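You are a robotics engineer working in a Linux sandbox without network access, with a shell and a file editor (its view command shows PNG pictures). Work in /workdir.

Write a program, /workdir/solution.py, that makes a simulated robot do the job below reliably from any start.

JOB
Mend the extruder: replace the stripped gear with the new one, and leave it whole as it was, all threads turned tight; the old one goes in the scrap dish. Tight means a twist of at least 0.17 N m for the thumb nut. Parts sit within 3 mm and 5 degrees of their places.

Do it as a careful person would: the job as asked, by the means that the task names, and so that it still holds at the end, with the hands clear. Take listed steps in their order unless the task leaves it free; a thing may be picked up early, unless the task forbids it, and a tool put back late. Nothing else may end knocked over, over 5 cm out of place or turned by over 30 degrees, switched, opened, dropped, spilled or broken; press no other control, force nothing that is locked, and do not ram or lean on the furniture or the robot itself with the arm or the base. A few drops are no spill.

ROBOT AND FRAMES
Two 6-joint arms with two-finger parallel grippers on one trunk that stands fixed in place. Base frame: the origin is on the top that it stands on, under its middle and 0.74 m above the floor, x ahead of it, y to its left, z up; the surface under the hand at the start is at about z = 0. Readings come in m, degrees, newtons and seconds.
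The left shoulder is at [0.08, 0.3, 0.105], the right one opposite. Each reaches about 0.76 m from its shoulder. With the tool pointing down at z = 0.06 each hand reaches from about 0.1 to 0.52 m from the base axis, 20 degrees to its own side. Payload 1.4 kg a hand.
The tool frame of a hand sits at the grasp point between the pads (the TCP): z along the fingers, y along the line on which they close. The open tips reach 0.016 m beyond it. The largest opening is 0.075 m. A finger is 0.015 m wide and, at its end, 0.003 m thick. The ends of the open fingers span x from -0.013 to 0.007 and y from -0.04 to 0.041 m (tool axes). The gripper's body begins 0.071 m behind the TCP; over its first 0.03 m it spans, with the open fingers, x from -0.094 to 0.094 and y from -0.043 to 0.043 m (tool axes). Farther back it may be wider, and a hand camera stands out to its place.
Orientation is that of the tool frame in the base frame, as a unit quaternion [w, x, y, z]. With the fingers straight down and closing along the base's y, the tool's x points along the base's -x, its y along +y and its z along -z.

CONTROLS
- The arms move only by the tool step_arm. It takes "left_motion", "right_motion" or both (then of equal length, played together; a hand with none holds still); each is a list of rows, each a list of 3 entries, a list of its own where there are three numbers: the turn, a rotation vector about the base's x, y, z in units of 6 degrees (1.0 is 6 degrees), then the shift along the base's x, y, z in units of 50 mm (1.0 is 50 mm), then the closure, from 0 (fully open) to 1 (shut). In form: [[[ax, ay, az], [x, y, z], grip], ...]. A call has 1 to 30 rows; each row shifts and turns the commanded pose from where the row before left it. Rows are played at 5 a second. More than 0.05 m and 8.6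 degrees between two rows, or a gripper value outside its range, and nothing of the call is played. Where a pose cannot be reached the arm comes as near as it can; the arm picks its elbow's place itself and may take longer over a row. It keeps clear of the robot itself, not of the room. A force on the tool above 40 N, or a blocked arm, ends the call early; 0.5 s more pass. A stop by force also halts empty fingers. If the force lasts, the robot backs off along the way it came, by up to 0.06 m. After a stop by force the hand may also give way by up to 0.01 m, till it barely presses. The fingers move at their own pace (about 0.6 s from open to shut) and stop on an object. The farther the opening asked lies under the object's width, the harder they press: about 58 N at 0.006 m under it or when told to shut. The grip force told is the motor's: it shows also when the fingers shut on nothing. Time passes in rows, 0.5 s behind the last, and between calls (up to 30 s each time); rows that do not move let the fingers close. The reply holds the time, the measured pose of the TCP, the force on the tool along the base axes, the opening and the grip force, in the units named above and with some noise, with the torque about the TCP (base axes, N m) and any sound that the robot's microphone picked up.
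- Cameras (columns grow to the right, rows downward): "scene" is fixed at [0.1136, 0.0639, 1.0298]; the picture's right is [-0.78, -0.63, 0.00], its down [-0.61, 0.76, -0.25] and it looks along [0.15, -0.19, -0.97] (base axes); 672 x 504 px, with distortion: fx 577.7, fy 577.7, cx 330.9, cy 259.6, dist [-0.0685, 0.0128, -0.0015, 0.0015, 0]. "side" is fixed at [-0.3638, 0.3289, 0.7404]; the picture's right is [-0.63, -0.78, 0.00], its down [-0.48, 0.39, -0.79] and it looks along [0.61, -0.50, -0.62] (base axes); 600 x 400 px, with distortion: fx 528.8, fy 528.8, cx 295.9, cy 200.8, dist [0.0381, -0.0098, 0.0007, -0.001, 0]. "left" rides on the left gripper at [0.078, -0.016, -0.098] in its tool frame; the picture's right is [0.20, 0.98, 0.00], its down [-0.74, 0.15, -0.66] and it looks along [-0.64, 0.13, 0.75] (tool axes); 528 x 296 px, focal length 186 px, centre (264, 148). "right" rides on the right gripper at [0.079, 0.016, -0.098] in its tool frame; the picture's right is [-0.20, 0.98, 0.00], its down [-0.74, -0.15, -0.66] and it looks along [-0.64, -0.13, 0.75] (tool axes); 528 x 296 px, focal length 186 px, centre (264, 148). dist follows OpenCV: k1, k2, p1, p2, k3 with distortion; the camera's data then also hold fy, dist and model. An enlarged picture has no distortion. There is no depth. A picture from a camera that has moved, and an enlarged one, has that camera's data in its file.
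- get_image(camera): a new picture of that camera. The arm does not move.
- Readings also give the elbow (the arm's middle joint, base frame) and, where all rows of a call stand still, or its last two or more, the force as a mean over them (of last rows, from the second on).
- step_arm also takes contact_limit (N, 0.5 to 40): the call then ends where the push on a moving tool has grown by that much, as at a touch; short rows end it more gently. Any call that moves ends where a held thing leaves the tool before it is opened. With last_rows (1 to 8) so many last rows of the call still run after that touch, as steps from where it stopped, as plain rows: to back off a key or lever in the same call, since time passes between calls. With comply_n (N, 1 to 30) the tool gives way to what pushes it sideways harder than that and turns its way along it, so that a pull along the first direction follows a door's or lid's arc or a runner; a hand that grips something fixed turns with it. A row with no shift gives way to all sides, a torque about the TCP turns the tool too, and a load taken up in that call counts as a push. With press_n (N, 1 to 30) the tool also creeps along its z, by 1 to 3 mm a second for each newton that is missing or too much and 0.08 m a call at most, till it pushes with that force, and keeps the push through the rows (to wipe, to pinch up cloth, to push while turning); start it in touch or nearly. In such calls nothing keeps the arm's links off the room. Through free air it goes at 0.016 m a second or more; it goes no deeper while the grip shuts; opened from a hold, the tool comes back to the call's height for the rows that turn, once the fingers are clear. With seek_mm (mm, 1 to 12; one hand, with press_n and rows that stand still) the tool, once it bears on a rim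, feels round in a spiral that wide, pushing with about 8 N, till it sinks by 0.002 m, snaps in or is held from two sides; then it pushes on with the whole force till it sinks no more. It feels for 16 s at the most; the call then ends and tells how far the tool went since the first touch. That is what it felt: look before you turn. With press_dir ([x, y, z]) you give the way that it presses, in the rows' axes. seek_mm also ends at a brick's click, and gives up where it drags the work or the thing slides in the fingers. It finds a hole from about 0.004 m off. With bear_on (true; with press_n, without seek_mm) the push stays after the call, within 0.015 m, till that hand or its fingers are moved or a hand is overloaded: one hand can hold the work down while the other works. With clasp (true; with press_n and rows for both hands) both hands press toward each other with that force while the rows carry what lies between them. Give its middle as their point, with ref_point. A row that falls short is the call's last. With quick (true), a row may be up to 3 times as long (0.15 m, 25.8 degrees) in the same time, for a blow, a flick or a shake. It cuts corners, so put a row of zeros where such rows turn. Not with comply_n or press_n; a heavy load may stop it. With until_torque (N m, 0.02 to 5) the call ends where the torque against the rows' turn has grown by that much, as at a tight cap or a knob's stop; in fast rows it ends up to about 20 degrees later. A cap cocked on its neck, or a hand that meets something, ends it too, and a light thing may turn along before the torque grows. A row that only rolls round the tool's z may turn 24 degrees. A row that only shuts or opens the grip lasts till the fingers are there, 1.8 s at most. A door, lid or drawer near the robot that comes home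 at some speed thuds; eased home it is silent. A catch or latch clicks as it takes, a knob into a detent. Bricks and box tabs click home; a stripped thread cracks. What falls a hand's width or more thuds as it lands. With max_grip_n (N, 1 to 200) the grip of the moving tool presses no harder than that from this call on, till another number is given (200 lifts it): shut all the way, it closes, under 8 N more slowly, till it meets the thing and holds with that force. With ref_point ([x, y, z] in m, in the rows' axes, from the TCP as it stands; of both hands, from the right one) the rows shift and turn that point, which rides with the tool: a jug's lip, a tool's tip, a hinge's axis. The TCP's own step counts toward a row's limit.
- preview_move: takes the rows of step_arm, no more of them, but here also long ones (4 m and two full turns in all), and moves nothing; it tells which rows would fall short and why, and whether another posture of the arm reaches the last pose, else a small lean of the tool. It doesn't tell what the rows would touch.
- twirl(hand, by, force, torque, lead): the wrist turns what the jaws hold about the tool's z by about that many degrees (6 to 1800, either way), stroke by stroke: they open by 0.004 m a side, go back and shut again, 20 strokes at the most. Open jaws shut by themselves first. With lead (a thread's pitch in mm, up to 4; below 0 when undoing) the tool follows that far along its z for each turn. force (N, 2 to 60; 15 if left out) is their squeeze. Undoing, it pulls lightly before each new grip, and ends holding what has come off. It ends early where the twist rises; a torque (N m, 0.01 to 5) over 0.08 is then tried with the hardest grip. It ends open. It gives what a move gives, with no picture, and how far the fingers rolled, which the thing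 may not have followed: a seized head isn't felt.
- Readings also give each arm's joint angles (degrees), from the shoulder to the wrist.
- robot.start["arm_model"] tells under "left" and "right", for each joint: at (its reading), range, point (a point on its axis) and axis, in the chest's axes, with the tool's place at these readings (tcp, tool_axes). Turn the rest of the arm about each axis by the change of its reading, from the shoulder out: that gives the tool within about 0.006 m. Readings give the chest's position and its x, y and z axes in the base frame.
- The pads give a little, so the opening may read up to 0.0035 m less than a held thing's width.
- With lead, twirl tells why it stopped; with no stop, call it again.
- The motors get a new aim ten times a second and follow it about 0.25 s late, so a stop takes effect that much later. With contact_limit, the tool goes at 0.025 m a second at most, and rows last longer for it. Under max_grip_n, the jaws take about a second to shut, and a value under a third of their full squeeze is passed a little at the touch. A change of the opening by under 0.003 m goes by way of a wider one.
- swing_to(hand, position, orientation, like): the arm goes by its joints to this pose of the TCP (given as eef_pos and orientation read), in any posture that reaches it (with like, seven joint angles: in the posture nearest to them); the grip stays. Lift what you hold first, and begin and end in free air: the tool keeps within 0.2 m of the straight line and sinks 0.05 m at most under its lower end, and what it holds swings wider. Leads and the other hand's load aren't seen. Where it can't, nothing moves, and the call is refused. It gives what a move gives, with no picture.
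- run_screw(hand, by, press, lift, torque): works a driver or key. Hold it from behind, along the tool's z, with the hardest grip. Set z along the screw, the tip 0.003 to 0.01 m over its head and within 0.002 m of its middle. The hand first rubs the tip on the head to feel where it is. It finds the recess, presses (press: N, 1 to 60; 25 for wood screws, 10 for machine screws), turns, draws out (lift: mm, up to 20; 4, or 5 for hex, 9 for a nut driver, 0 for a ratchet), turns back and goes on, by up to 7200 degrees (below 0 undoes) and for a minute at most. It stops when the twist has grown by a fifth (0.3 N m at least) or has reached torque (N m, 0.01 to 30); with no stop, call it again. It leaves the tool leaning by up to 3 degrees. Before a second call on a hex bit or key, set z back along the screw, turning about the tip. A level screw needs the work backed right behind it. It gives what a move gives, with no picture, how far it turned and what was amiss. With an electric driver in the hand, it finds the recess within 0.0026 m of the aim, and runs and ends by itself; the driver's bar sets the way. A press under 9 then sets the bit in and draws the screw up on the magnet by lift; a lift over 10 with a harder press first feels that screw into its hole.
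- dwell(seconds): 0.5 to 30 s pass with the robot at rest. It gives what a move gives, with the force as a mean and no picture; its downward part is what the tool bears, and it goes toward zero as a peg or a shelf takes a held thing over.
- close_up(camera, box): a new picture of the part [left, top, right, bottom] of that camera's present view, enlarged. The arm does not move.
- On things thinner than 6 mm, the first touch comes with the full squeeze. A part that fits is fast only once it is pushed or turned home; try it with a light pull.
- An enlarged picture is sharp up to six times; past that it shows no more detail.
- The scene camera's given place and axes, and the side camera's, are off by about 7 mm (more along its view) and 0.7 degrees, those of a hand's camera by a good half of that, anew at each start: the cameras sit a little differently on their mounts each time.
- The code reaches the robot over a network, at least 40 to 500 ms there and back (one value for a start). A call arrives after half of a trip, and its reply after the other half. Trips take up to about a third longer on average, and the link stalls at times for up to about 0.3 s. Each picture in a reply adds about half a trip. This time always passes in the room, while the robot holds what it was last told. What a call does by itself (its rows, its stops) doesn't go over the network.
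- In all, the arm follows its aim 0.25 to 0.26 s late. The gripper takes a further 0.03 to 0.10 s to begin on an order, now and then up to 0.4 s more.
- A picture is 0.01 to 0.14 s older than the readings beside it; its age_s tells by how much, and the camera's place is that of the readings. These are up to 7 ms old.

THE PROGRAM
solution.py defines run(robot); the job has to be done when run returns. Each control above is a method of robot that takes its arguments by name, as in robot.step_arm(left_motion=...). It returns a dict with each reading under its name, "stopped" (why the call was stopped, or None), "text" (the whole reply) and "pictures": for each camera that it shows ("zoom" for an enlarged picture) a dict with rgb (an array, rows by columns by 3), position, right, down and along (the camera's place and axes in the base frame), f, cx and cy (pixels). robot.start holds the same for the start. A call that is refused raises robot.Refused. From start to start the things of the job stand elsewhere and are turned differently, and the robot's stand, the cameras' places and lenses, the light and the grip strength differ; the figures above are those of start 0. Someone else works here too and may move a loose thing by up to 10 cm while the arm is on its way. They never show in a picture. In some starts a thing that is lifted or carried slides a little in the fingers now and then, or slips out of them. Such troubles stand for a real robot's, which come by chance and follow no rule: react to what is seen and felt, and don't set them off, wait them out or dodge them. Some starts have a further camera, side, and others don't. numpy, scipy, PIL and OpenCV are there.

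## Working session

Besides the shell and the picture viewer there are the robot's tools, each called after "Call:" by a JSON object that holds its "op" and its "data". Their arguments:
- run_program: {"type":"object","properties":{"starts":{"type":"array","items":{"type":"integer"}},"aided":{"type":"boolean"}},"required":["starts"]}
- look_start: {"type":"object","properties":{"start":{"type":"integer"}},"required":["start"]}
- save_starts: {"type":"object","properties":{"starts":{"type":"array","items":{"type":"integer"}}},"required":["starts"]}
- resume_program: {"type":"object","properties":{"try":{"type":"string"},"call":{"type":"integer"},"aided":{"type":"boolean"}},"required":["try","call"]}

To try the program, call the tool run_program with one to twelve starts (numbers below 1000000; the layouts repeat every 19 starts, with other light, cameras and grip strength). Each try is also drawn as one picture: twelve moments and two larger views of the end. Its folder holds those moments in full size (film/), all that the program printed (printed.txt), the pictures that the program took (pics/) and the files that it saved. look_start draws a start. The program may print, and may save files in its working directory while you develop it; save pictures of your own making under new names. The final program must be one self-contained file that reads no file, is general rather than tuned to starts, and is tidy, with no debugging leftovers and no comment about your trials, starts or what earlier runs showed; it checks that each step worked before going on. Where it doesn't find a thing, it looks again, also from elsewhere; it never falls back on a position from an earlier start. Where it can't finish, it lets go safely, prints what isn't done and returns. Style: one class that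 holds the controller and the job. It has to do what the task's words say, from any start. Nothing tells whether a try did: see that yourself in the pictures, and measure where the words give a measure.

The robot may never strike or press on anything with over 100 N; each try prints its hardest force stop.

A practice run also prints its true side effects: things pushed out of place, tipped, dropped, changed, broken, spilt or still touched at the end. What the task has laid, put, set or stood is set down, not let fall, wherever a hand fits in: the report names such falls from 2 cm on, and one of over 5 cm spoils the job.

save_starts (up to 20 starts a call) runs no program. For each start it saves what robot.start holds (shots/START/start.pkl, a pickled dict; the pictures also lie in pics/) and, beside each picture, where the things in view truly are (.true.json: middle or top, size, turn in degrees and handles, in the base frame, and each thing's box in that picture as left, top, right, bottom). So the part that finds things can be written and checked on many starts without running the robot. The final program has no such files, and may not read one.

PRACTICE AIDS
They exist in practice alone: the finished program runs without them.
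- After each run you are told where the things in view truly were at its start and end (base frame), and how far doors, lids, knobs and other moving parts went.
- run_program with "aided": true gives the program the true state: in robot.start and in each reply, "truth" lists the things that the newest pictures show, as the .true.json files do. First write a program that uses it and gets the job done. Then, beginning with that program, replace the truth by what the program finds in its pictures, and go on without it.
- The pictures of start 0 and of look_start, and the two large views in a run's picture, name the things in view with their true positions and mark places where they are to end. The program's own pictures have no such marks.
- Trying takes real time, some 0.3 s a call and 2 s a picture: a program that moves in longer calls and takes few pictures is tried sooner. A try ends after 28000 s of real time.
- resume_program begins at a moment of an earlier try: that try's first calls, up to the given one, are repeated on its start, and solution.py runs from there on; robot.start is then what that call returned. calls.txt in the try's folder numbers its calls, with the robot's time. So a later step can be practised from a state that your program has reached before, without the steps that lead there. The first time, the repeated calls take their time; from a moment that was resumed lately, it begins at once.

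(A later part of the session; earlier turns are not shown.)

```bash
cd /workdir/dev; cat src/45_find.py src/50_plan.py
```

```text
    # Finding things by their colours

    def scene_picture(self, around=None):
        """The scene camera's picture without distortion, enlarged around a point if one is given."""
        whole = self.robot.start["pictures"]["scene"]
        size = np.array(whole["rgb"].shape[1::-1])
        box = np.r_[0, 0, size]
        if around is not None:
            middle = np.clip(pixels(whole, apply(inverse(camera_pose(whole)), around)), size / 8, size * 7 / 8)
            box = np.r_[middle - size / 8, middle + size / 8]
        picture = self.robot.close_up(camera="scene", box=box.round().astype(int).tolist())["pictures"]["zoom"]
        return dict(picture, pose=camera_pose(picture))

    def bodies(self, without=None):
        """The corners of the convex bodies that are known to stand on the table."""
        shapes = [(self.dish.pose, DISH_WALLS)] * (without is not self.dish)
        if self.extruder is not None:
            shapes.append((self.extruder, FRAME + INSIDE))
            shapes += [(self.where(part), part.solids) for part in self.parts if part is not without]
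        bodies = [apply(where, corners(solid)) for where, solids in shapes if where is not None for solid in solids]
        if self.easel is not None:
            bodies.append(apply(self.easel, [(x, *side) for x in (-EASEL_HALF, EASEL_HALF) for side in EASEL]))
        return bodies

    @staticmethod
    def shows(picture, part, where):
        """Whether a picture has a part's colour where that part is taken to be."""
        places = pixels(picture, apply(inverse(picture["pose"]) @ where, part.pattern[0]))
        return sample(colours(picture)[part.colour], places[None]).mean() > 0.3

    def locate(self, picture, mask, ground, inside, around, allowed):
        """Search for the level pose at which a pattern fits a mask best, with `ground` about it.
        `allowed` tells which rows of x, y and heading may be. Returns the pose and its score."""
        rows, columns = np.nonzero(mask > 0.5)
        if len(rows) < 20:
            return None, 0.0
        pick = self.random.integers(len(rows), size=20000)
        rays = np.c_[columns[pick] + 0.5 - picture["cx"], rows[pick] + 0.5 - picture["cy"],
                     np.full(len(pick), picture["f"])] @ picture["pose"][:3, :3].T
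        eye, view = picture["pose"][:3, 3], inverse(picture["pose"])
        rays = rays[rays[:, 2] < 0]
        draws = np.c_[eye[:2] + rays[:, :2] * (inside[:, 2].mean() - eye[2]) / rays[:, 2:],
                      self.random.uniform(-np.pi, np.pi, len(rays))]
        draws = draws[allowed(draws)][:5000]
        if not len(draws):
            return None, 0.0
        layers = cv2.copyMakeBorder(cv2.GaussianBlur(np.dstack([mask, ground]), (0, 0), 0.8), 1, 1, 1, 1,
                                    cv2.BORDER_CONSTANT, value=(0, 0))
        x, y, z = np.vstack([inside, around]).T
        size = np.abs(inside[:, :2]).max()
        for width in (0.25, 0.12, 0.06, 0.03, 0.015, 0):
            cos, sin = np.cos(draws[:, 2:]), np.sin(draws[:, 2:])
            points = np.stack(np.broadcast_arrays(draws[:, :1] + cos * x - sin * y,
                                                  draws[:, 1:2] + sin * x + cos * y, z), -1)
            seen = sample(layers, pixels(picture, apply(view, points)) + 1)
            (colour, bare), (spill, floor) = seen[:, :len(inside)].mean(1).T, seen[:, len(inside):].mean(1).T
            unseen = np.maximum(1 - colour - bare, 0)
            score = (colour + 0.35 * unseen) * (1 - spill) * (0.6 + 0.4 * floor) * allowed(draws)
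            best = draws[np.argsort(-score)[:50]]
            draws = np.vstack([best, np.repeat(best, 20, 0) + self.random.normal(0, width, (20 * len(best), 3))
                               * (size, size, 1)])
        return pose(turn([0, 0, best[0, 2]]), (*best[0, :2], 0)), score.max()

    @staticmethod
    def before_robot(draws):
        return (draws[:, 0] > -0.02) & (draws[:, 0] < 0.62) & (np.abs(draws[:, 1]) < 0.6)

    @staticmethod
    def unhidden(picture, mask, bodies):
        """A mask without the places at which some bodies show."""
        mask = mask.copy()
        for body in bodies:
            seen = apply(inverse(picture["pose"]), body)
            if seen[:, 2].max() > 0.01:
                cv2.fillConvexPoly(mask, cv2.convexHull(np.clip(pixels(picture, seen), -2e4, 2e4).astype(np.int32)), 0)
        return mask

    def find_fixtures(self, picture):
        """Find the leaflet's easel and the extruder in a picture of the scene."""
        def facing_robot(draws):
            distance = np.hypot(*draws[:, :2].T)
            away = (draws[:, 1] * np.cos(draws[:, 2]) - draws[:, 0] * np.sin(draws[:, 2])) / distance
            return (draws[:, 0] > 0.1) & (distance > 0.3) & (distance < 0.8) & (away > 0.35)

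        masks = colours(picture)
        paper = np.maximum(masks["white"], 0.7 * (1 - masks["table"]))
        easel, score = self.locate(picture, paper, masks["table"], *easel_pattern(), facing_robot)
        self.easel, self.extruder = easel if score > 0.4 else None, None
        cover = self.unhidden(picture, np.maximum(masks["warm"], masks["teal"]), self.bodies())
        where, score = self.locate(picture, cover, 1 - masks["white"],
                                   *(apply(self.cover.seat, points) for points in self.cover.pattern),
                                   self.before_robot)
        if score > 0.55:
            self.extruder = where

    def measure_extruder(self):
        """Measure in an enlarged picture which way the extruder stands. Returns whether that worked."""
        picture = self.scene_picture(apply(self.extruder, (0, 0, 0.06)))
        view, teal = inverse(picture["pose"]), colours(picture)["teal"]
        knob = apply(self.knob.seat, self.knob.pattern[0])
        self.extruder = max((self.extruder, self.extruder @ turned(180)),
                            key=lambda where: sample(teal, pixels(picture, apply(view @ where, knob))[None]).mean())
        found = self.fit(picture, self.extruder_shape(), view @ self.extruder,
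                         spread([0.003, 0.003, 0.008], [0.7, 0.7, 2]))
        if found.share < 0.5:
            return False
        seen, eye = picture["pose"] @ found.pose, picture["pose"][:3, 3]
        self.extruder = pose(about_z(heading(seen)), eye + (seen[:3, 3] - eye) * eye[2] / (eye[2] - seen[2, 3]))
        return True

    def floor_at(self, position):
        """The height of what a thing stands on there."""
        if self.dish.pose is None:
            return 0.0
        x, y, _ = np.abs(apply(inverse(self.dish.pose), position))
        return DISH_FLOOR if x < DISH.a and y < DISH.b else 0.0

    def spot(self, picture, thing):
        """Look for a loose thing in a picture, and note where it lies. Returns whether it shows.
        It is taken to have stayed in its place unless the ground shows there, or it shows close by."""
        masks = colours(picture)
        mask = self.unhidden(picture, masks[thing.colour], self.bodies(without=thing))
        ground = masks["table"] if thing is self.dish else np.maximum(masks["table"], masks["red"])
        before, bare = thing.pose, 1.0
        if before is not None:
            places = pixels(picture, apply(inverse(picture["pose"]) @ before, thing.pattern[0]))
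            colour, bare = (sample(np.dstack([mask, ground]), places[None])[0].T * in_picture(picture, places)).mean(1)
            if bare < 0.1:
                return colour > 0.3

        def allowed(draws):
            near = True if before is None else np.hypot(*(draws[:, :2] - before[:2, 3]).T) < 0.16
            return self.before_robot(draws) & near

        where, score = self.locate(picture, mask, ground, *thing.pattern, allowed)
        if score < 0.55:
            if bare > 0.6:
                thing.pose = None
            return False
        if thing is not self.dish:
            where = shift(z=self.floor_at(where[:3, 3])) @ where
        if before is not None and before[:3, 0] @ where[:3, 0] < 0:
            where = where @ turned(180)
        if before is None or np.linalg.norm(where[:2, 3] - before[:2, 3]) > 0.008 or (
                thing.kind in (None, COVER) and before[:3, 0] @ where[:3, 0] < 0.99):
            thing.pose = where
        return True

    def look_round(self):
        """Note where the table is bare, and which of the things that lie about have been moved."""
        picture = self.scene_picture()
        self.bare = np.maximum(self.bare, colours(picture)["table"])
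        lying = [thing for thing in (self.dish, *self.parts) if thing.pose is not None]
        for thing in lying:
            self.spot(picture, thing)
        for thing in lying:
            if thing.pose is None:
                self.find(thing)

    def find(self, thing):
        """Look for a thing whose place is not known, from more and more places."""
        for arm in self.arms:
            if not arm.resting and self.spot(self.hand_picture(arm), thing):
                return
        if self.spot(self.scene_picture(), thing):
            return
        for arm in self.arms:
            self.go_to_rest(arm)
        if self.spot(self.scene_picture(), thing):
            return
        for arm in (self.worker, self.other(self.worker)):
            for radius, inward, roll in ((0.22, -25, 0), (0.22, 20, 0), (0.22, 65, 0), (0.3, 75, 60), (0.36, 45, -70),
                                         (0.36, 45, 0), (0.36, 45, 80), (0.3, 15, 70)):
                side = -np.sign(arm.points[0, 1])
                position = np.r_[arm.points[0, :2], 0.16] + about_z(side * inward) @ [radius, 0, 0]
                view = self.leaning(arm, pointing_down(position, side * (inward + roll)))
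                if view is not None and self.clearance(arm, view, self.obstacles(arm)) > 0.025:
                    self.travel(arm, view)
                    if self.spot(self.hand_picture(arm), thing) or self.spot(self.scene_picture(), thing):
                        return
        raise Trouble(f"the {thing.name} is nowhere to be seen")

    # Keeping clear

    def obstacles(self, arm, without=None):
        """The faces of all that a hand keeps clear of: the things, the trunk, the arms'
        feet and the other hand at rest."""
        robot = [Solid(0, 0, 0.06, None, 0, 0.06), Solid(0, 0, 0.05, None, 0, 1),
                 *(Solid(*each.points[0, :2], 0.08, None, 0, 0.4) for each in self.arms)]
        other = apply(self.other(arm).rest, corners(Solid(0, 0, 0.105, 0.09, -0.3, 0.025)))
        return [faces(body) for body in (*self.bodies(without), *map(corners, robot), other)]

    def hand_points(self, opening):
        finger = self.finger_skin + (0, opening / 2, 0)
        return np.vstack([finger, finger * (1, -1, 1), self.hand_skin])

    def clearance(self, arm, tool, obstacles):
        """How far the hand, as it is now and with what it holds, would be from any obstacle."""
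        points = self.hand_points(max(arm.opening, self.width(arm)))
        if arm.holds:
            points = np.vstack([points, *(apply(arm.holds.in_hand, solid_skin(solid)) for solid in arm.holds.solids)])
        return gaps(obstacles, apply(tool, points)).min()

    def working_room(self, tool, part, obstacles):
        """The clearance of a hand opened round a part. The fingertips, which the camera
        guides, need less of it than the rest."""
        points = self.hand_points(part.kind.width + 0.016)
        return (gaps(obstacles, apply(tool, points)) * np.interp(points[:, 2], (-0.01, 0.016), (1, 4))).min()

    def above(self, arm, tool, least=0.02):
        """The lowest pose over a given one from which the hand can move freely."""
        obstacles = self.obstacles(arm)
        raised = [shift(z=height) @ tool for height in np.arange(least, 0.2 - tool[2, 3], 0.005)] or [tool]
        rooms = np.minimum([self.clearance(arm, each, obstacles) for each in raised], 0.014)
        goal = self.leaning(arm, raised[np.argmax(rooms > rooms.max() - 0.001)])
        if goal is None:
            raise Trouble(f"the {arm.name} hand does not get over {tool[:3, 3].round(3)}")
        return goal

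    def ways(self, arm, goal):
        """Ways to a pose as lists of joint readings: the low and direct ones first."""
        ends = self.aim(arm), goal
        last = self.joints_for(arm, goal, 0.5)
        if last is None:
            raise Trouble(f"the {arm.name} hand does not reach {goal[:3, 3].round(3)}")
        for pulled_in in (False, True):
            for height in (0.06, 0.10, 0.135, 0.16, 0.19):
                vias = [end.copy() for end in ends]
                for via in vias:
                    via[2, 3] = max(via[2, 3], height)
                if pulled_in:
                    middle = np.mean([self.bearing(arm, end[:3, 3]) for end in ends])
                    position = np.r_[arm.points[0, :2], height] + about_z(middle) @ [0.22, 0, 0]
                    vias.insert(1, pointing_down(position, middle))
                vias = [self.leaning(arm, via) for via in vias]
                if all(via is not None for via in vias):
                    yield [*(self.joints_for(arm, via) for via in vias), last]
        yield [last]

    def travel(self, arm, goal):
        """Go to a pose through free air, by the first way that keeps well clear of everything."""
        self.go_to_rest(self.other(arm))
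        self.go_round(arm, goal)

    def go_round(self, arm, goal):
        obstacles = self.obstacles(arm)
        wanted = 0.013 if arm.calibrated else 0.025
        ends = [self.clearance(arm, end, obstacles) for end in (self.aim(arm), goal)]
        best = np.inf, None, None
        for way in self.ways(arm, goal):
            stations = [a + (b - a) * k for a, b in zip([arm.aim, *way], way)
                        for k in np.linspace(0, 1, int(np.abs(b - a).max() / 0.04) + 2)[1:]]
            rooms = np.array([self.clearance(arm, self.tool_at(arm, angles), obstacles) for angles in stations])
            lack = (np.maximum(wanted - rooms, 0) ** 2).sum()
            if lack < best[0]:
                best = lack, way, rooms.min()
            if rooms.min() > min(wanted, *ends) - 0.001 and np.sum(rooms < wanted) < 8:
                best = lack, way, rooms.min()
                break
        if best[2] < min(0.004, ends[0] - 0.002):
            raise Trouble(f"no clear way leads the {arm.name} hand to {goal[:3, 3].round(3)}")
        self.follow(arm, best[1])

    def go_to_rest(self, arm):
        if not arm.resting:
            self.go_round(arm, arm.rest)
            arm.resting = True

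    # Choosing grips and places

    @staticmethod
    def grip_on(part, lean=0, roll=0):
        """A part's pose in a hand that grips it, with the fingers leaning forward by some degrees."""
        rotation = about_z(roll) @ turn([0, -np.radians(lean), 0]) @ DOWN
        contact = np.array([0, 0, part.kind.grip - 0.01 + 0.005 * abs(np.sin(np.radians(lean)))])
        return inverse(pose(rotation, contact - 0.01 * rotation[:, 2]))

    def best_pose(self, arm, part, places, in_hand, obstacles, lift=0.02, least=0.005):
        """Of some poses of a part, the one at which a hand that holds it so has most room,
        and can lift it. Returns the tool's pose there, or None."""
        best, best_merit = None, -np.inf
        for place in places:
            tool = place @ inverse(in_hand)
            roll = (heading(tool @ pose(DOWN)) - self.bearing(arm, tool[:3, 3]) + 180) % 360 - 180
            penalty = 0.006 * (roll / 100) ** 2
            if abs(roll) > 135 or 0.02 - penalty <= best_merit:
                continue
            room = self.working_room(tool, part, obstacles)
            merit = min(room, 0.02) - penalty
            if room > least and merit > best_merit and all(
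                    self.joints_for(arm, shift(z=z) @ tool, 3) is not None for z in (lift, 0)):
                best, best_merit = tool, merit
        return best

    @staticmethod
    def all_round(part, where):
        """The poses that are the same to a part as a given one."""
        return [where] if part.kind is COVER else [where @ turned(yaw) for yaw in range(0, 360, 10)]

    def seat_pose(self, arm, part, in_hand):
        """The tool's pose when it holds a part on its seat, or None if it cannot."""
        return self.best_pose(arm, part, self.all_round(part, self.extruder @ part.seat), in_hand,
                              self.obstacles(arm, part), lift=part.kind.pin + 0.005)

    def dish_pose(self, arm, part, in_hand):
        """The tool's pose when it holds a part on the floor of the dish, or None if it cannot."""
        if self.dish.pose is None:
            self.find(self.dish)
        obstacles = self.obstacles(arm, part)
        for x, y in ((0, 0), (0.018, 0), (-0.018, 0), (0, 0.01), (0, -0.01)):
            places = self.all_round(part, self.dish.pose @ shift(x, y, DISH_FLOOR))
            tool = self.best_pose(arm, part, places, in_hand, obstacles, lift=0.035, least=0.01)
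            if tool is not None:
                return tool
        return None

    def useful_grips(self, arm, part):
        """The grips with which a hand can bring a part to where it has to go."""
        if part is self.old_gear:
            grips = (self.grip_on(part, lean) for lean in (0, 12, 24, -15))
            return [grip for grip in grips if self.dish_pose(arm, part, grip) is not None]
        grips = (self.grip_on(part, 0, roll) for roll in ((0, 180) if part.kind is COVER else (0,)))
        return [grip for grip in grips if arm is self.worker and self.seat_pose(arm, part, grip) is not None]

    def free_places(self, part, arms):
        """Poses for a part on bare table that some arms get to without passing close by the
        trunk: the roomy ones near the extruder and the arms first."""
        obstacles = self.obstacles(self.worker, part)
        if self.kept_free is not None and part is not self.cover:
            obstacles.append(faces(apply(self.kept_free, corners(Solid(0, 0, 0.07, 0.035, 0, 0.02)))))
        spots = np.stack(np.meshgrid(np.arange(0.06, 0.48, 0.02), np.arange(-0.48, 0.49, 0.02)), -1).reshape(-1, 2)
        for arm in arms:
            foot = arm.points[0, :2]
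            line = foot + (spots - foot) * np.linspace(0, 1, 20)[:, None, None]
            radius = np.linalg.norm(spots - foot, axis=1)
            spots = spots[(radius > 0.18) & (radius < 0.44) & (np.linalg.norm(line, axis=2).min(0) > 0.115)]
        places = [pose(about_z(yaw), (*spot, 0)) for spot in spots
                  for yaw in (range(0, 180, 30) if part.kind is COVER else (0,))]
        points = np.array([apply(place, np.vstack(part.pattern) * (1, 1, 0)) for place in places])
        bare = sample(self.bare, pixels(self.overview, apply(inverse(self.overview["pose"]), points))).mean(1) > 0.97
        merits = {}
        for i in np.flatnonzero(bare):
            room, spot = gaps(obstacles, points[i] + (0, 0, 0.004)).min(), places[i][:2, 3]
            if room > 0.005:
                reach = max(0.3, *(np.linalg.norm(spot - arm.points[0, :2]) for arm in arms))
                merits[i] = min(room, 0.04) - 0.05 * np.linalg.norm(spot - self.extruder[:2, 3]) - 0.3 * reach
        return [places[i] for i in sorted(merits, key=merits.get, reverse=True)]

    def parking_pose(self, arm, part, in_hand, taker):
        """The tool's pose for setting a part down where a hand, `taker`, can take it up well."""
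        obstacles, takers_obstacles = self.obstacles(arm, part), self.obstacles(taker, part)
        grips, places = self.useful_grips(taker, part), self.free_places(part, (arm, taker))
        for least in (0.018, 0.008):
            for place in places[:150]:
                for where in [place, place @ turned(180)] if part.kind is COVER else [place]:
                    around = self.all_round(part, where)[::2]
                    tool = self.best_pose(arm, part, around, in_hand, obstacles, 0.03, least)
                    if tool is not None and any(self.best_pose(taker, part, around, grip, takers_obstacles, 0.04, least)
                                                is not None for grip in grips):
                        return tool
        raise Trouble(f"there is no free place for the {part.name}")

    def swing(self, arm, nut):
        """The least and the greatest heading between which a hand can turn a nut."""
        obstacles = self.obstacles(arm, nut)
        middle = apply(self.extruder @ nut.seat, (0, 0, NUT.grip))

        def reached(yaw, height):
            return self.joints_for(arm, shift(z=height) @ pointing_down(middle, yaw), 2) is not None

        runs = [[]]
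        for yaw in self.bearing(arm, middle) + np.arange(-120, 121, 10):
            if reached(yaw, 0) and reached(yaw, NUT.stop) and self.working_room(
                    pointing_down(middle, yaw), nut, obstacles) > 0.008:
                runs[-1].append(yaw)
            else:
                runs.append([])
        for run in runs:
            while run and not reached(run[-1], NUT.pin + 0.007):
                run.pop()
        run = max(runs, key=len)
        if len(run) < 5:
            raise Trouble(f"there is no room to turn the {nut.name}")
        while len(run) > 19 and reached(run[-2], NUT.pin + 0.007):
            run = run[1:-1]
        return run[-18:][0], run[-1]
```

```bash
cd /workdir/dev; cat src/60_handle.py src/70_job.py src/90_run.py
```

```text
    # Taking hold and letting go

    def calibrate(self, arm):
        """Learn where a hand's camera sits, and the arm's errors from three views of the extruder."""
        self.go_to_rest(self.other(arm))
        obstacles = self.obstacles(arm)
        ahead = self.bearing(arm, self.extruder[:3, 3])
        views, tips_found = 0, False
        arm.opening = FULL_OPENING
        for attempt, roll in enumerate((0, 40, -40, 20, -20, 60, -60)):
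            if not tips_found:
                self.go_round(arm, shift(z=-0.02 * (attempt % 4)) @ arm.rest @ turned(roll))
                tips_found = self.find_fingertips(arm)
        if not tips_found:
            raise Trouble(f"the {arm.name} camera does not make out its fingertips")
        for roll in (0, 45, -45, 20, -20, 70, -70):
            for back in np.arange(0, 0.2, 0.03):
                position = apply(self.extruder, (0, 0, 0.165)) - about_z(ahead + roll) @ [back, 0, 0]
                view = self.leaning(arm, pointing_down(position, ahead + roll), 16)
                if view is not None and self.clearance(arm, view, obstacles) > 0.028:
                    self.go_round(arm, view)
                    self.sight_extruder(arm)
                    views, arm.calibrated = views + 1, True
                    break
            if views == 3:
                break
        arm.calibrated = True

    def reach_round(self, arm, part, tool):
        """Bring the open fingers round a part, guided by the camera."""
        def look():
            if not part.mounted:
                self.sight_lying(arm, part)
            else:
                self.sight_extruder(arm)
            return self.where(part) @ on_part

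        on_part = inverse(self.where(part)) @ tool
        arm.opening = part.kind.width + 0.016
        self.travel(arm, self.above(arm, tool))
        self.settle(arm, shift(z=0.02) @ look(), 0.0015)
        self.settle(arm, look(), 0.001)
        self.settle(arm, look(), 0.001)

    def take_hold(self, arm, part):
        """Shut the fingers on a part that is between them."""
        roll = 0 if part.kind is COVER else heading(self.tool(arm) @ pose(DOWN)) - heading(self.where(part))
        in_hand = inverse(self.tool(arm)) @ self.where(part) @ turned(roll)
        in_hand[1, 3] = 0
        self.set_opening(arm, 0, rest=2)
        if not -0.004 < self.width(arm) - part.kind.width < 0.002:
            self.set_opening(arm, part.kind.width + 0.016)
            part.pose = None
            raise Trouble(f"the fingers did not shut on the {part.name}")
        arm.holds, part.in_hand, part.pose, part.mounted = part, in_hand, None, False

    def let_go(self, arm):
        """Open the fingers round the part that they hold, without pressing on it."""
        part = arm.holds
        self.relax(arm)
        arm.holds = None
        self.set_opening(arm, part.kind.width + 0.014)

    def pick_up(self, arm, part, tool):
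        self.reach_round(arm, part, tool)
        self.take_hold(arm, part)
        self.rise(arm, 0.02)
        self.sight_held(arm)

    def set_down(self, arm, tool):
        """Stand the held part on the table or in the dish, and let go of it."""
        part = arm.holds
        where = tool @ part.in_hand
        self.travel(arm, self.above(arm, tool))
        self.sight_held(arm)
        for height, within in ((0.02, 0.004), (0.006, 0.002)):
            self.settle(arm, shift(z=height) @ where @ inverse(part.in_hand), within)
        if not self.lower(arm, 0.02):
            raise Trouble(f"the {part.name} meets nothing to stand on")
        stands = self.tool(arm) @ part.in_hand
        part.pose = pose(about_z(heading(stands)), (*stands[:2, 3], where[2, 3]))
        self.let_go(arm)
        self.rise(arm, 0.025)
        self.sight_lying(arm, part)

    def park(self, arm, taker):
        self.look_round()
        self.set_down(arm, self.parking_pose(arm, arm.holds, arm.holds.in_hand, taker))

    def fetch(self, part, takers):
        """Get a part into one of some hands, gripped so that this hand can bring it to where it
        has to go. A part that lies awkwardly is first moved to a better place. Returns that hand's arm."""
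        for _ in range(3):
            if part.pose is None:
                self.find(part)
            else:
                self.look_round()
            useful = [(arm, grip) for arm in takers for grip in self.useful_grips(arm, part)]
            if not useful:
                raise Trouble(f"no hand gets to the place for the {part.name}")
            others = [(arm, self.grip_on(part, lean, roll)) for lean in (0, 15, -15, 30, -30) for arm in self.arms
                      for roll in ((0, 180) if part.kind is COVER else (0,))]
            for number, (arm, grip) in enumerate(useful + others):
                tool = self.best_pose(arm, part, self.all_round(part, part.pose), grip, self.obstacles(arm, part),
                                      least=0.008)
                if tool is not None:
                    break
            else:
                raise Trouble(f"no hand gets at the {part.name}")
            if not arm.calibrated:
                self.calibrate(arm)
            self.pick_up(arm, part, tool)
            if number < len(useful):
                return arm
            self.park(arm, useful[0][0])
        raise Trouble(f"the {part.name} cannot be gripped well")

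    # Pins and threads

    def draw_off(self, arm, part):
        """Draw the held part up off its pin. Returns False, and stays down, if it holds fast."""
        start, free = self.aim(arm), self.push(arm)
        for height in np.arange(0.005, part.kind.pin - part.raised + 0.01, 0.005):
            self.move(arm, shift(z=height) @ start, touching=True)
            if free - self.push(arm) > (12 if part.kind is NUT else 28):
                self.move(arm, start, touching=True)
                return False
        arm.aim, part.raised = arm.angles, 0.0
        return True

    def stroke(self, arm, nut, yaw, opening, height=0.0, **options):
        """Set the fingers to an opening, and then turn the hand about a nut to a heading."""
        arm.opening = opening
        middle = apply(self.where(nut), (0, 0, NUT.grip + height))
        return self.move(arm, pointing_down(middle, yaw), grip_first=True, **options)

    def turn_nut(self, arm, nut, start, end, **options):
        """Turn a nut by one stroke between two headings. Returns whether a torque limit ended it."""
        rise = PITCH * (end - start) / 360
        stopped = self.stroke(arm, nut, end, NUT.width - 0.005, rise - 0.001 * (end < start), roll=0.28, rest=0,
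                              touching=True, **options)
        if abs(self.width(arm) - NUT.width) > 0.003:
            raise Trouble(f"the fingers do not hold the {nut.name}")
        nut.raised = np.clip(nut.raised + rise * (not stopped), 0, NUT.stop)
        return stopped

    def wind_back(self, arm, nut, yaw, look=False):
        """Open the fingers, and turn back round a nut for the next stroke."""
        self.stroke(arm, nut, yaw, NUT.width + 0.012, roll=0.3, rest=1)
        if look and not self.sight_mounted(arm, nut):
            raise Trouble(f"the {nut.name} does not sit straight on its stud")

    def unscrew(self, arm, nut):
        """Undo a nut, and draw it off its stud."""
        low, high = self.swing(arm, nut)
        self.reach_round(arm, nut, pointing_down(apply(self.where(nut), (0, 0, NUT.grip)), low))
        for count in range(1, int(12 * 360 / (high - low))):
            free = nut.raised > NUT.stop - 0.0004
            self.turn_nut(arm, nut, low, high)
            if free:
                self.take_hold(arm, nut)
                if self.draw_off(arm, nut):
                    return
                arm.holds, nut.mounted = None, True
            self.wind_back(arm, nut, low, look=count % 4 == 0)
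        raise Trouble(f"the {nut.name} does not come off")

    def screw_down(self, arm, nut):
        """Run a nut down its thread and turn it tight, beginning with the fingers round it."""
        low, high = self.swing(arm, nut)
        for count in range(int(12 * 360 / (high - low))):
            self.wind_back(arm, nut, high, look=count % 4 == 0)
            if self.turn_nut(arm, nut, high, low, until_torque=0.2) or self.twist(arm) > 0.2:
                self.wind_back(arm, nut, high, look=True)
                if self.tighten(arm, nut, high, low):
                    return
        raise Trouble(f"the {nut.name} does not get tight")

    def tighten(self, arm, nut, high, low):
        """Turn a nut in small steps, reading the twist. Returns whether it has got tight."""
        self.settle(arm, pointing_down(apply(self.where(nut), (0, 0, NUT.grip)), high), 0.001)
        self.set_opening(arm, 0, rest=2)
        yaw, twists = high, [0.0]
        while yaw > max(low, high - (100 if max(twists) > 0.18 else 45)):
            yaw -= 10 if twists[-1] < 0.2 else 5
            self.move(arm, pointing_down(self.aim(arm)[:3, 3], yaw), touching=True)
            first = self.twist(arm)
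            self.set_opening(arm, 0)
            twists.append((first + self.twist(arm)) / 2)
            if twists[-1] > 0.25 and nut.raised > 0.0012:
                self.relax(arm)
                raise Trouble(f"the {nut.name} jams before it is down")
            slipping = len(twists) > 5 and min(twists[-5:]) > TIGHT_ENOUGH
            if twists[-1] > TIGHT or slipping:
                print(f"The {nut.name} is tight, at {twists[-1]:.2f} N m on the wrist.")
                return True
        return False

    def line_up(self, arm, part, where):
        """Bring the held part to a pose over its pin, checking with the camera."""
        for _ in range(3):
            self.sight_held(arm)
            self.sight_extruder(arm)
            tool = where @ inverse(part.in_hand)
            miss = difference(tool, self.tool(arm))
            if np.hypot(*miss[:2]) < 0.0006 and abs(miss[2]) < 0.0015 and np.linalg.norm(miss[3:]) < 0.015:
                return
            self.settle(arm, tool, 0.0005)

    def held_height(self, arm, part):
        """How far over its seat the held part is."""
        self.relax(arm)
        self.sight_held(arm)
        self.sight_extruder(arm)
        return (inverse(self.extruder @ part.seat) @ self.tool(arm) @ part.in_hand)[2, 3]

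    def lead_on(self, arm, part, tool):
        """Lead the held part onto its pin, and down as far as it slides."""
        kind = part.kind
        seated = self.extruder @ part.seat
        if kind is not COVER:
            seated = seated @ turned(heading(tool @ part.in_hand) - heading(seated))
        over = shift(z=kind.pin + 0.004) @ seated
        self.travel(arm, self.above(arm, over @ inverse(part.in_hand), least=0.008))
        self.sight_held(arm)
        self.sight_extruder(arm)
        self.settle(arm, shift(z=0.003) @ over @ inverse(part.in_hand), 0.001)
        for x, y in ((0, 0), (0, 0), (1, 0), (-1, 0), (0, 1), (0, -1), (1, 1), (-1, -1), (1, -1), (-1, 1)):
            self.line_up(arm, part, over @ shift(0.0011 * x, 0.0011 * y))
            self.lower(arm, kind.pin + 0.014, force=9 if kind is KNOB else 6)
            height = self.held_height(arm, part)
            for wiggle in (4, -8, 8, -4, 10, -10):
                if height < kind.stop + 0.001 or height > kind.pin - 0.0015:
                    break
                self.lower(arm, height + 0.008, force=10)
                self.move(arm, self.aim(arm) @ turned(wiggle / (8 if kind is COVER else 1)), touching=True)
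                self.lower(arm, height + 0.004, force=4)
                height = self.held_height(arm, part)
            if height < kind.stop + 0.001:
                return
            part.raised = min(height, kind.pin)
            if not self.draw_off(arm, part):
                break
        raise Trouble(f"the {part.name} does not go onto its pin")

    # The job

    def survey(self):
        """Draw the arms back, and find the extruder, the dish and the new gear."""
        for arm in self.arms:
            self.go_to_rest(arm)
        for outward in (0, 15, 30):
            for arm in self.arms if outward else ():
                foot = shift(*arm.points[0])
                self.go_round(arm, foot @ turned(outward * np.sign(foot[1, 3])) @ inverse(foot) @ arm.rest)
            self.overview = self.scene_picture()
            self.find_fixtures(self.overview)
            if self.extruder is not None and self.measure_extruder():
                break
        else:
            raise Trouble("the extruder is nowhere to be seen")
        self.worker = min(self.arms, key=lambda arm: np.linalg.norm(self.extruder[:2, 3] - arm.points[0, :2]))
        for thing in (self.dish, self.new_gear):
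            if not self.spot(self.overview, thing):
                self.find(thing)
        self.calibrate(self.worker)
        self.bare = colours(self.overview)["table"]
        self.look_round()
        grip = self.cover_grip()
        self.kept_free = self.parking_pose(self.worker, self.cover, grip, self.worker) @ grip

    def cover_grip(self):
        grips = self.useful_grips(self.worker, self.cover)
        if not grips:
            raise Trouble("the hand does not get at the cover")
        return grips[0]

    def pull_off(self, part):
        """Get a mounted part off its pin and into the working hand."""
        arm = self.worker
        if part.kind is NUT:
            self.unscrew(arm, part)
        else:
            tool = self.seat_pose(arm, part, self.cover_grip() if part.kind is COVER else self.grip_on(part))
            if tool is None:
                raise Trouble(f"the hand does not get at the {part.name}")
            self.reach_round(arm, part, shift(z=part.raised) @ tool)
            self.take_hold(arm, part)
            if not self.draw_off(arm, part):
                part.mounted = True
                self.let_go(arm)
                raise Trouble(f"the {part.name} holds fast")
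        self.sight_held(arm)

    def take_off(self, part):
        """Take a part off the extruder, and set it aside."""
        if part.mounted:
            self.pull_off(part)
        for arm in self.arms:
            if arm.holds:
                self.park(arm, self.worker)
        if part.pose is None:
            self.find(part)

    def scrap(self, part):
        """Take a part off the extruder, and stand it in the dish."""
        if part.mounted:
            self.pull_off(part)
        arm = next((arm for arm in self.arms if arm.holds), None)
        self.look_round()
        if arm and self.dish_pose(arm, part, part.in_hand) is None:
            self.park(arm, self.other(arm) if self.useful_grips(self.other(arm), part) else arm)
            arm = None
        if arm is None and part.pose is None:
            self.find(part)
        if arm or not self.floor_at(part.pose[:3, 3]):
            arm = arm or self.fetch(part, self.arms)
            self.set_down(arm, self.approach_dish(arm, part))
        if not self.floor_at(part.pose[:3, 3]):
            raise Trouble(f"the {part.name} is not in the dish")

    def approach_dish(self, arm, part):
        """Carry a part over the dish, and see that it is there. Returns the tool's pose for setting the part in."""
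        for _ in range(3):
            before, tool = self.dish.pose, self.dish_pose(arm, part, part.in_hand)
            if tool is None:
                break
            self.travel(arm, self.above(arm, tool, least=0.04))
            if not self.spot(self.hand_picture(arm), self.dish):
                self.dish.pose = None
                break
            if np.linalg.norm(difference(self.dish.pose, before)[:2]) < 0.01:
                return tool
        raise Trouble("the dish is not where it was")

    def put_on(self, part):
        """Put a part on its seat; a nut is turned tight."""
        arm = self.worker
        if part.mounted:
            self.pull_off(part)
        for each in self.arms:
            if each.holds and (each is not arm or tilt(part.in_hand) > 6
                               or self.seat_pose(arm, part, part.in_hand) is None):
                self.park(each, arm)
        if not arm.holds:
            self.fetch(part, [arm])
        if part.kind is NUT:
            low, high = self.swing(arm, part)
            tool = pointing_down(apply(self.extruder @ part.seat, (0, 0, NUT.grip)), high)
        else:
            tool = self.seat_pose(arm, part, part.in_hand)
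        if tool is None:
            raise Trouble(f"the {part.name} is not gripped well")
        self.lead_on(arm, part, tool)
        if part.kind is KNOB:
            self.lower(arm, 0.012, force=13)
        part.mounted, part.raised = True, part.kind.stop
        self.let_go(arm)
        if part.kind is NUT:
            self.screw_down(arm, part)
            self.relax(arm)
            self.set_opening(arm, NUT.width + 0.014)
        self.rise(arm, 0.02)
        if not self.sight_mounted(arm, part) or part.raised > 0.0012:
            raise Trouble(f"the {part.name} is not down on its seat")
        part.raised = 0.0

    def finish(self):
        """Draw the hands clear, and see that the old gear is still in the dish."""
        for arm in self.arms:
            self.go_to_rest(arm)
        self.look_round()
        if not self.floor_at(self.old_gear.pose[:3, 3]):
            self.scrap(self.old_gear)
            for arm in self.arms:
                self.go_to_rest(arm)

    def back_off(self, part):
        """After a trouble, get the hands clear, and see whether a lost part has stayed on its pin."""
        for arm in self.arms:
            if arm.resting or self.extruder is None:
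                continue
            self.relax(arm)
            if not arm.holds:
                self.set_opening(arm, max(arm.opening, self.width(arm) + 0.012 * (arm.opening < self.width(arm))))
            self.move(arm, self.above(arm, self.tool(arm), least=0.01), pace=0.01)
            lost = part and not (part.mounted or arm.holds or part.pose is not None)
            if lost and arm is self.worker and np.linalg.norm(
                    (inverse(self.extruder @ part.seat) @ self.tool(arm))[:2, 3]) < 0.02:
                part.mounted, part.raised = True, part.kind.stop
                part.mounted = self.sight_mounted(arm, part)

    def attempt(self, step, *parts):
        """Do a step of the job, and take it up again where it goes wrong."""
        failure = None
        for _ in range(8):
            try:
                if failure:
                    self.back_off(parts[0] if parts else None)
                return step(*parts)
            except (Trouble, self.robot.Refused) as trouble:
                print(f"Trouble: {trouble}.")
                failure = trouble
        raise Trouble(failure)

    def give_up(self):
        """Set down whatever is held, and draw the hands clear as far as that can be done."""
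        for arm in self.arms:
            for step in (lambda: self.back_off(None), lambda: arm.holds and self.park(arm, self.worker),
                         lambda: self.go_to_rest(arm)):
                try:
                    step()
                except (Trouble, self.robot.Refused) as trouble:
                    print(f"Trouble: {trouble}.")

    def run(self):
        steps = [("find the things", self.survey)]
        steps += [(f"take off the {part.name}", self.take_off, part) for part in (self.knob, *self.nuts, self.cover)]
        steps += [("put the stripped gear in the scrap dish", self.scrap, self.old_gear)]
        steps += [(f"put on the {part.name}", self.put_on, part)
                  for part in (self.new_gear, self.cover, *self.nuts, self.knob)]
        steps += [("draw the hands clear", self.finish)]
        for number, (name, *step) in enumerate(steps):
            try:
                self.attempt(*step)
            except Trouble:
                self.give_up()
                print("Not done: " + "; ".join(step[0] for step in steps[number:]) + ".")
                return
            print(f"Done: {name}.")


def run(robot):
    ExtruderRepair(robot).run()
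```

```bash
cd /workdir/dev; cat dbg.py full.py mk.sh around.sh mont.py t9.py dry.py; ls; ls /workdir /workdir/runs 2>/dev/null | tail -40; nproc
```

```text
import pickle, time, os, traceback
import builtins
LOGF = open('log.txt', 'w', buffering=1)
def log(*a): builtins.print(*a, file=LOGF)
def print(*a):
    log('>>>', *a)
    if not str(a[0]).startswith(('Done', 'The ')): builtins.print(*a)
np.set_printoptions(suppress=True, linewidth=200, legacy='1.25')
def mm(v): return (np.asarray(v) * 1000).round(1)
class Spy:
    def __init__(s, robot, job, start=None):
        s._r = robot; s._j = job; s.start = start or robot.start; s.Refused = robot.Refused; s.n = 0; s.true = {}; s.t = 0
    def __getattr__(s, name):
        def f(**k):
            s.n += 1
            r = getattr(s._r, name)(**k)
            s.t = r.get('time', s.t)
            tr = r.get('truth')
            if isinstance(tr, dict): tr = tr.get('things')
            seen = {}
            for t in tr or []:
                key = t['name'] + '#' * seen.get(t['name'], 0); seen[t['name']] = seen.get(t['name'], 0) + 1
                c = np.array(t.get('centre', (0, 0, 0)))
                if t['name'] == 'thumb nut':
                    old = [v for k2, v in s.true.items() if k2.startswith('thumb nut')]
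                    if any(np.linalg.norm(v - c) < 0.0008 for v in old): continue
                if key not in s.true or np.linalg.norm(s.true[key] - c) > 0.0008:
                    log(f'      TRUE {key}', mm(c), {k2: v for k2, v in t.items() if k2 in ('yaw', 'tilt', 'tipped')}); s.true[key] = c
            return r
        return f
class Dev(ExtruderRepair):
    def __init__(s, robot, ck=None):
        s.pics = open('log.pkl', 'wb'); s.np = 0; s.depth = 0; s.last = None
        d = pickle.load(open(ck, 'rb')) if ck else None
        super().__init__(Spy(robot, s, d.pop('start') if ck else None))
        if ck:
            s.robot.n = d.pop('n'); s.__dict__.update(d)
            for p in s.parts: p.kind = PARTS[p.name][0]; p.solids = p.kind.solids
            s.dish.solids = DISH_WALLS
    def say(s, *a): log(f'#{s.robot.n} {s.robot.t:.0f}s' + ' ' * s.depth, *a)
    def keep(s, picture, tag, **k):
        c = {q: v for q, v in picture.items() if q not in ('rgb', 'truth')} | k | {'tag': f'#{s.robot.n} {tag}', 'jpg': cv2.imencode('.jpg', picture['rgb'], [1, 95])[1]}
        pickle.dump(c, s.pics); s.pics.flush(); s.np += 1; return s.np - 1
    def play(s, arm, steps, rest=0, **o):
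        try: return super().play(arm, steps, rest, **o)
        finally:
            l = s.state; h = arm.name; T = s.tool(arm)
            ex = {k: v for k, v in l.items() if not (k.startswith(('left_', 'right_', 'chest', 'left joints', 'right joints')) or k in ('text', 'time', 'pictures', 'stopped', 'truth'))}
            s.say(f"  . {h[0]}{len(steps)}", mm(T[:3, 3]), f"y{heading(T @ pose(DOWN)):.0f} t{tilt(T):.1f}", 'F', l.get(h + '_mean force', l[h + '_wrist_force']), 'Tz', l[h + '_ft_torque'][2], 'w', l[h + '_width'], round(l[h + '_finger_force']), l['stopped'] or '', ex or '')
    def fit(s, picture, solids, seen_as, doubt, screens=()):
        t = time.process_time(); f = super().fit(picture, solids, seen_as, doubt, screens)
        P = getattr(f, 'pose', seen_as); e = s.visible_edges(picture, solids, P, screens)[0]
        i = s.keep(picture, f"n{len(solids)} sh{f.share:.2f}", fit=([tuple(x) for x in solids], seen_as, doubt, screens), fitted=P, edges=e)
        st = pose_step(inverse(seen_as) @ P)
        s.say(f'  fit[{i}] n{len(solids)} sh{f.share:.2f} e{len(e)}', mm(st[:3]), np.degrees(st[3:]).round(1), f'{time.process_time() - t:.1f}s')
        return f
    def locate(s, picture, *a):
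        w, sc = super().locate(picture, *a)
        if picture is not s.last: s.last = picture; s.lasti = s.keep(picture, 'locate')
        s.say(f'  locate[{s.lasti}] {sc:.2f}', None if w is None else (mm(w[:2, 3]), round(heading(w)))); return w, sc
    def hand_picture(s, *a):
        s.hp = super().hand_picture(*a); return s.hp
    def find_fingertips(s, arm):
        ok = super().find_fingertips(arm); i = s.keep(s.hp, 'tips')
        s.say(f'tips[{i}]', arm.name, ok, mm((arm.mount - arm.nominal_mount)[:3, 3])); return ok
    def sight_held(s, arm):
        super().sight_held(arm); T = arm.holds.in_hand
        s.say('  held', mm(T[:3, 3]), 'axis', np.degrees(T[:2, 2]).round(1), 'at', mm((s.tool(arm) @ T)[:3, 3]))
    def attempt(s, step, *parts):
        s.ckpt(f'{s.robot.n}'); return super().attempt(step, *parts)
    def ckpt(s, name):
        log('CKPT', name)
        def plain(p): return p
        keep = [(p, p.kind, p.solids) for p in (*s.parts, s.dish)]
        for p, _, _ in keep: p.kind = p.solids = None
        pickle.dump({k: v for k, v in s.__dict__.items() if k not in ('robot', 'pics', 'np', 'depth', 'last', 'hp')} | {'n': s.robot.n, 'start': dict(s.robot.start)}, open(f'ck_{name}.pkl', 'wb'))
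        for p, k, so in keep: p.kind, p.solids = k, so
def _wrap(name):
    f = getattr(ExtruderRepair, name)
    def g(s, *a, **k):
        s.say(name, *[getattr(x, 'name', None) or (mm(x[:3, 3]) if isinstance(x, np.ndarray) and x.shape == (4, 4) else round(x, 4) if isinstance(x, float) else '') for x in a]); s.depth += 1
        try: r = f(s, *a, **k)
        finally: s.depth -= 1
        if r is not None and not isinstance(r, SimpleNamespace): s.say(' ', name, '->', round(r, 4) if isinstance(r, float) else r, *[f'raised {x.raised * 1000:.1f}' for x in a if hasattr(x, 'raised')])
        return r
    setattr(Dev, name, g)
for _n in 'calibrate reach_round take_hold let_go pick_up set_down park fetch draw_off unscrew screw_down tighten line_up held_height lead_on lower sight_mounted find look_round swing go_round back_off take_off scrap put_on'.split():
    if hasattr(ExtruderRepair, _n): _wrap(_n)
def run(robot):
    try: Dev(robot).run()
    except Exception:
        log(traceback.format_exc()); builtins.print(traceback.format_exc()[-600:])
#!/bin/bash
# usage: mk.sh [experiment file]
cd /workdir/dev
if [ -n "$1" ]; then cat src/[1-8]*.py dbg.py "$1" > ../solution.py; else cat src/*.py > ../solution.py; fi
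python3 -m py_compile ../solution.py && rm -rf ../__pycache__
#!/bin/bash
# around.sh RUN nth-trouble before after
n=$(grep -n '>>> Trouble' /workdir/runs/$1/log.txt | sed -n "${2:-1}p" | cut -d: -f1)
sed -n "$((n-${3:-20})),$((n+${4:-5}))p" /workdir/runs/$1/log.txt | sed "s/{'yaw': //; s/'tilt': /t/; s/}//" | tr -s ' ' | cut -c1-${5:-160}
import sys,pickle,cv2,numpy as np
def mont(ims,path,cols=3,w=660,labels=None):
    out=[]
    for i,im in enumerate(ims):
        h=int(w*296/528)
        k=min(w/im.shape[1],h/im.shape[0]); a=cv2.resize(im,None,fx=k,fy=k,interpolation=cv2.INTER_AREA if k<1 else cv2.INTER_LINEAR)
        c=np.zeros((h,w,3),np.uint8); c[:a.shape[0],:a.shape[1]]=a[:h,:w]
        if labels: cv2.putText(c,str(labels[i]),(4,16),0,0.55,(0,255,255),2)
        out.append(c)
    while len(out)%cols: out.append(out[0]*0)
    cv2.imwrite(path,np.vstack([np.hstack(out[i:i+cols]) for i in range(0,len(out),cols)]))
def load(p):
    L=[]; f=open(p,'rb')
    while 1:
        try: L.append(pickle.load(f))
        except Exception: break
    for c in L:
        if 'jpg' in c: c['rgb']=cv2.imdecode(c['jpg'],1)
    return L
if __name__=='__main__':
    L=load(sys.argv[1])
    idx=eval(sys.argv[2]) if len(sys.argv)>2 else range(len(L))
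    idx=[i for i in idx if i<len(L)]
    cols=int(sys.argv[3]) if len(sys.argv)>3 else 3
    def dr(c):
        im=cv2.resize(c['rgb'][:,:,::-1],None,fx=2,fy=2,interpolation=cv2.INTER_CUBIC)
        for u in c.get('edges',[]): cv2.circle(im,(int(u[0]*2+1),int(u[1]*2+1)),1,(255,0,255),-1)
        return im
    mont([dr(L[i]) for i in idx],'/tmp/m1.png',cols,min(900,1800//cols),[f"{i} {L[i]['tag']}" for i in idx])
from off import *
src=''.join(open(f).read() for f in sorted(glob.glob('src/[2-8]*.py'))); exec(src)
class R:
    def __init__(s,d): s.start=d
    def close_up(s,camera,box):
        p=undist(s.start['pictures'][camera]); k=672/(box[2]-box[0]); q=dict(p)
        q['rgb']=cv2.resize(p['rgb'][box[1]:box[3],box[0]:box[2]],None,fx=k,fy=k,interpolation=cv2.INTER_CUBIC); q['f']=p['f']*k; q['cx']=(p['cx']-box[0])*k; q['cy']=(p['cy']-box[1])*k
        return {'pictures':{'zoom':q}}
class J(ExtruderRepair):
    def locate(s,*a):
        r=super().locate(*a); s.sc.append(round(float(r[1]),2)); return r
if __name__=='__main__':
  for n in range(19):
    d,T=start(n); t=time.time(); j=J(R(d)); j.sc=[]; p=j.scene_picture(); j.find_fixtures(p)
    ok=j.extruder is not None and j.measure_extruder()
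    j.spot(p,j.dish); j.spot(p,j.new_gear)
    def e(w,name,mod=360): return None if w is None else (*((w[:2,3]-T[name]['centre'][:2])*1000).round().astype(int).tolist(),round((heading(w)-T[name]['yaw']+mod/2)%mod-mod/2))
    print(n,j.sc,ok,'L',e(j.easel,'leaflet'),'E',e(j.extruder,'extruder cover'),'D',e(j.dish.pose,'scrap dish',180),'G',e(j.new_gear.pose,'new gear',1),round(time.time()-t,1))
from t9 import *
import traceback
class Refused(Exception): pass
class Dry(ExtruderRepair):
    def __init__(s,n):
        d,T=start(n); r=R(d); r.Refused=Refused; super().__init__(r); s.T=T; s.rows=0; s.calls=0; s.minroom=[]; s.notes=[]; s.down={}
    def P(s,name,z=0): return pose(about_z(s.T[name]['yaw']),(*s.T[name]['centre'][:2],z))
    def find_fixtures(s,p): s.easel=s.P('leaflet'); s.extruder=s.P('extruder cover')
    def measure_extruder(s): return True
    def spot(s,p,t):
        if t.pose is None: t.pose=s.P(t.name)
        return True
    def look_round(s):
        c=cv2.dilate(s.bare,np.ones((1,1)));  s.bare=s.fakebare()
    def fakebare(s):
        m=np.zeros_like(s.bare); q=pixels(s.overview,apply(inverse(s.overview["pose"]),[(0.0,-.45,0),(.5,-.45,0),(.5,.45,0),(0,.45,0)])); cv2.fillConvexPoly(m,q.astype(np.int32),1); m[0]=m[-1]=0; m[:,0]=m[:,-1]=0; return m
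    def hand_picture(s,*a): return None
    def find_fingertips(s,a): return True
    def sight_extruder(s,arm,without=None):
        pl=pixels(arm.lens,apply(inverse(s.camera(arm))@s.extruder,points_of(FRAME)))
        v=in_picture(arm.lens,pl).mean()
        if v<0.7: s.notes.append(f'view{v:.2f}')
    def sight_lying(s,*a): pass
    def sight_held(s,*a): pass
    def sight_mounted(s,arm,part): return True
    def width(s,arm):
        if s.extruder is None: return arm.opening
        for p in s.parts:
            w=s.tool(arm)@p.in_hand if arm.holds is p else s.where(p)
            if w is not None and np.linalg.norm(apply(w,(0,0,p.kind.grip))-s.tool(arm)[:3,3])<0.007: return max(arm.opening,p.kind.width-0.001)
        return arm.opening
    def push(s,arm):
        p=arm.holds
        if not p: return 0
        w=s.aim(arm)@p.in_hand; z=s.floor_at(w[:3,3])
        if np.linalg.norm((inverse(s.extruder@p.seat)@w)[:2,3])<0.005: z=p.seat[2,3]+p.kind.stop
        return max(0,z-w[2,3])*2300
    def held_height(s,arm,part): return max(super().held_height(arm,part),part.kind.stop)
    def twist(s,arm):
        return 0.5 if any(p.mounted and p.raised<1e-4 and np.linalg.norm(s.where(p)[:2,3]-s.tool(arm)[:2,3])<0.01 for p in s.nuts) else 0
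    def play(s,arm,steps,rest=0,**o):
        arm.resting=False; s.calls+=1; s.rows+=len(steps)+rest+3
        now=s.chain(arm,arm.aim)[0]; q=arm.aim
        for st in steps:
            assert np.linalg.norm(st[:3])<0.05*(3 if o.get('quick') else 1) and np.linalg.norm(st[3:])<(0.45 if o.get('quick') else 0.15),st
            now=pose(turn(st[3:])@now[:3,:3],now[:3,3]+st[:3])
            for _ in range(6):
                a,J=s.chain(arm,q); q=q+np.linalg.solve(J.T@J+1e-7*np.eye(6),J.T@difference(now,a))
            cam=(now@arm.mount)[:2,3]; dd=np.linalg.norm(cam-arm.points[0,:2])
            if dd<0.1: s.notes.append(f'cam{dd:.3f}')
        arm.angles=q
        return False
    def go_round(s,arm,goal):
        f=s.follow; obs=s.obstacles(arm)
        def g(arm,way,**k):
            st=[a+(b-a)*k for a,b in zip([arm.aim,*way],way) for k in np.linspace(0,1,12)[1:]]
            s.minroom.append(min(s.clearance(arm,s.tool_at(arm,q),obs) for q in st)); return f(arm,way,**k)
        s.follow=g
        try: super().go_round(arm,goal)
        finally: del s.follow
    def set_down(s,arm,tool):
        p=arm.holds; super().set_down(arm,tool); s.notes.append(f"{arm.name[0]}:{p.name.split()[0]}@{(p.pose[:2,3]*100).round().astype(int).tolist()}")
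    def swing(s,arm,nut):
        r=super().swing(arm,nut); k=f'sw{r[1]-r[0]:.0f}'
        s.down[nut.name]=k; return r
    def back_off(s,p): raise SystemError('trouble')
out=[]
def print(*a):
    t=' '.join(map(str,a))
    if not t.startswith(('Done','The ')): out.append(t)
import builtins,t9; t9.print=print
for n in (map(int,sys.argv[1:]) if sys.argv[1:] else range(19)):
    j=Dry(n); t=time.time(); out.clear()
    try: j.run()
    except SystemError: pass
    except Exception: traceback.print_exc()
    builtins.print(n,out,f'{j.rows/5:.0f}s calls{j.calls} cpu{time.time()-t:.0f} room{min(j.minroom)*1000:.0f}',list(j.down.values()),' '.join(dict.fromkeys(j.notes)),flush=True)
__pycache__
around.sh
base.py
dbg.py
dry.py
e1.py
e2.py
e3.py
e4.py
e5.py
e6.py
full.py
kin.py
last.sh
mk.sh
mont.py
off.py
src
src_old1
t1.py
t10.py
t11.py
t12.py
t13.py
t14.py
t15.py
t16.py
t17.py
t2.py
t3.py
t4.py
t5.py
t6.py
t7.py
t8.py
t9.py
trk.py
pics
runs
shots
solution.py
start0

/workdir/runs:
002_start0
003_start0
004_start0
005_start0
006_start0
006_start4
007_start4
008_start0
009_start0
010_start0
011_start0
012_start0
012_start19
012_start38
012_start57
012_start76
013_start0
013_start19
013_start38
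013_start57
013_start95
014_start0
015_start57
016_start0
016_start1
016_start3
016_start7
017_start0
017_start11
017_start16
017_start2
017_start5
017_start7
2
```

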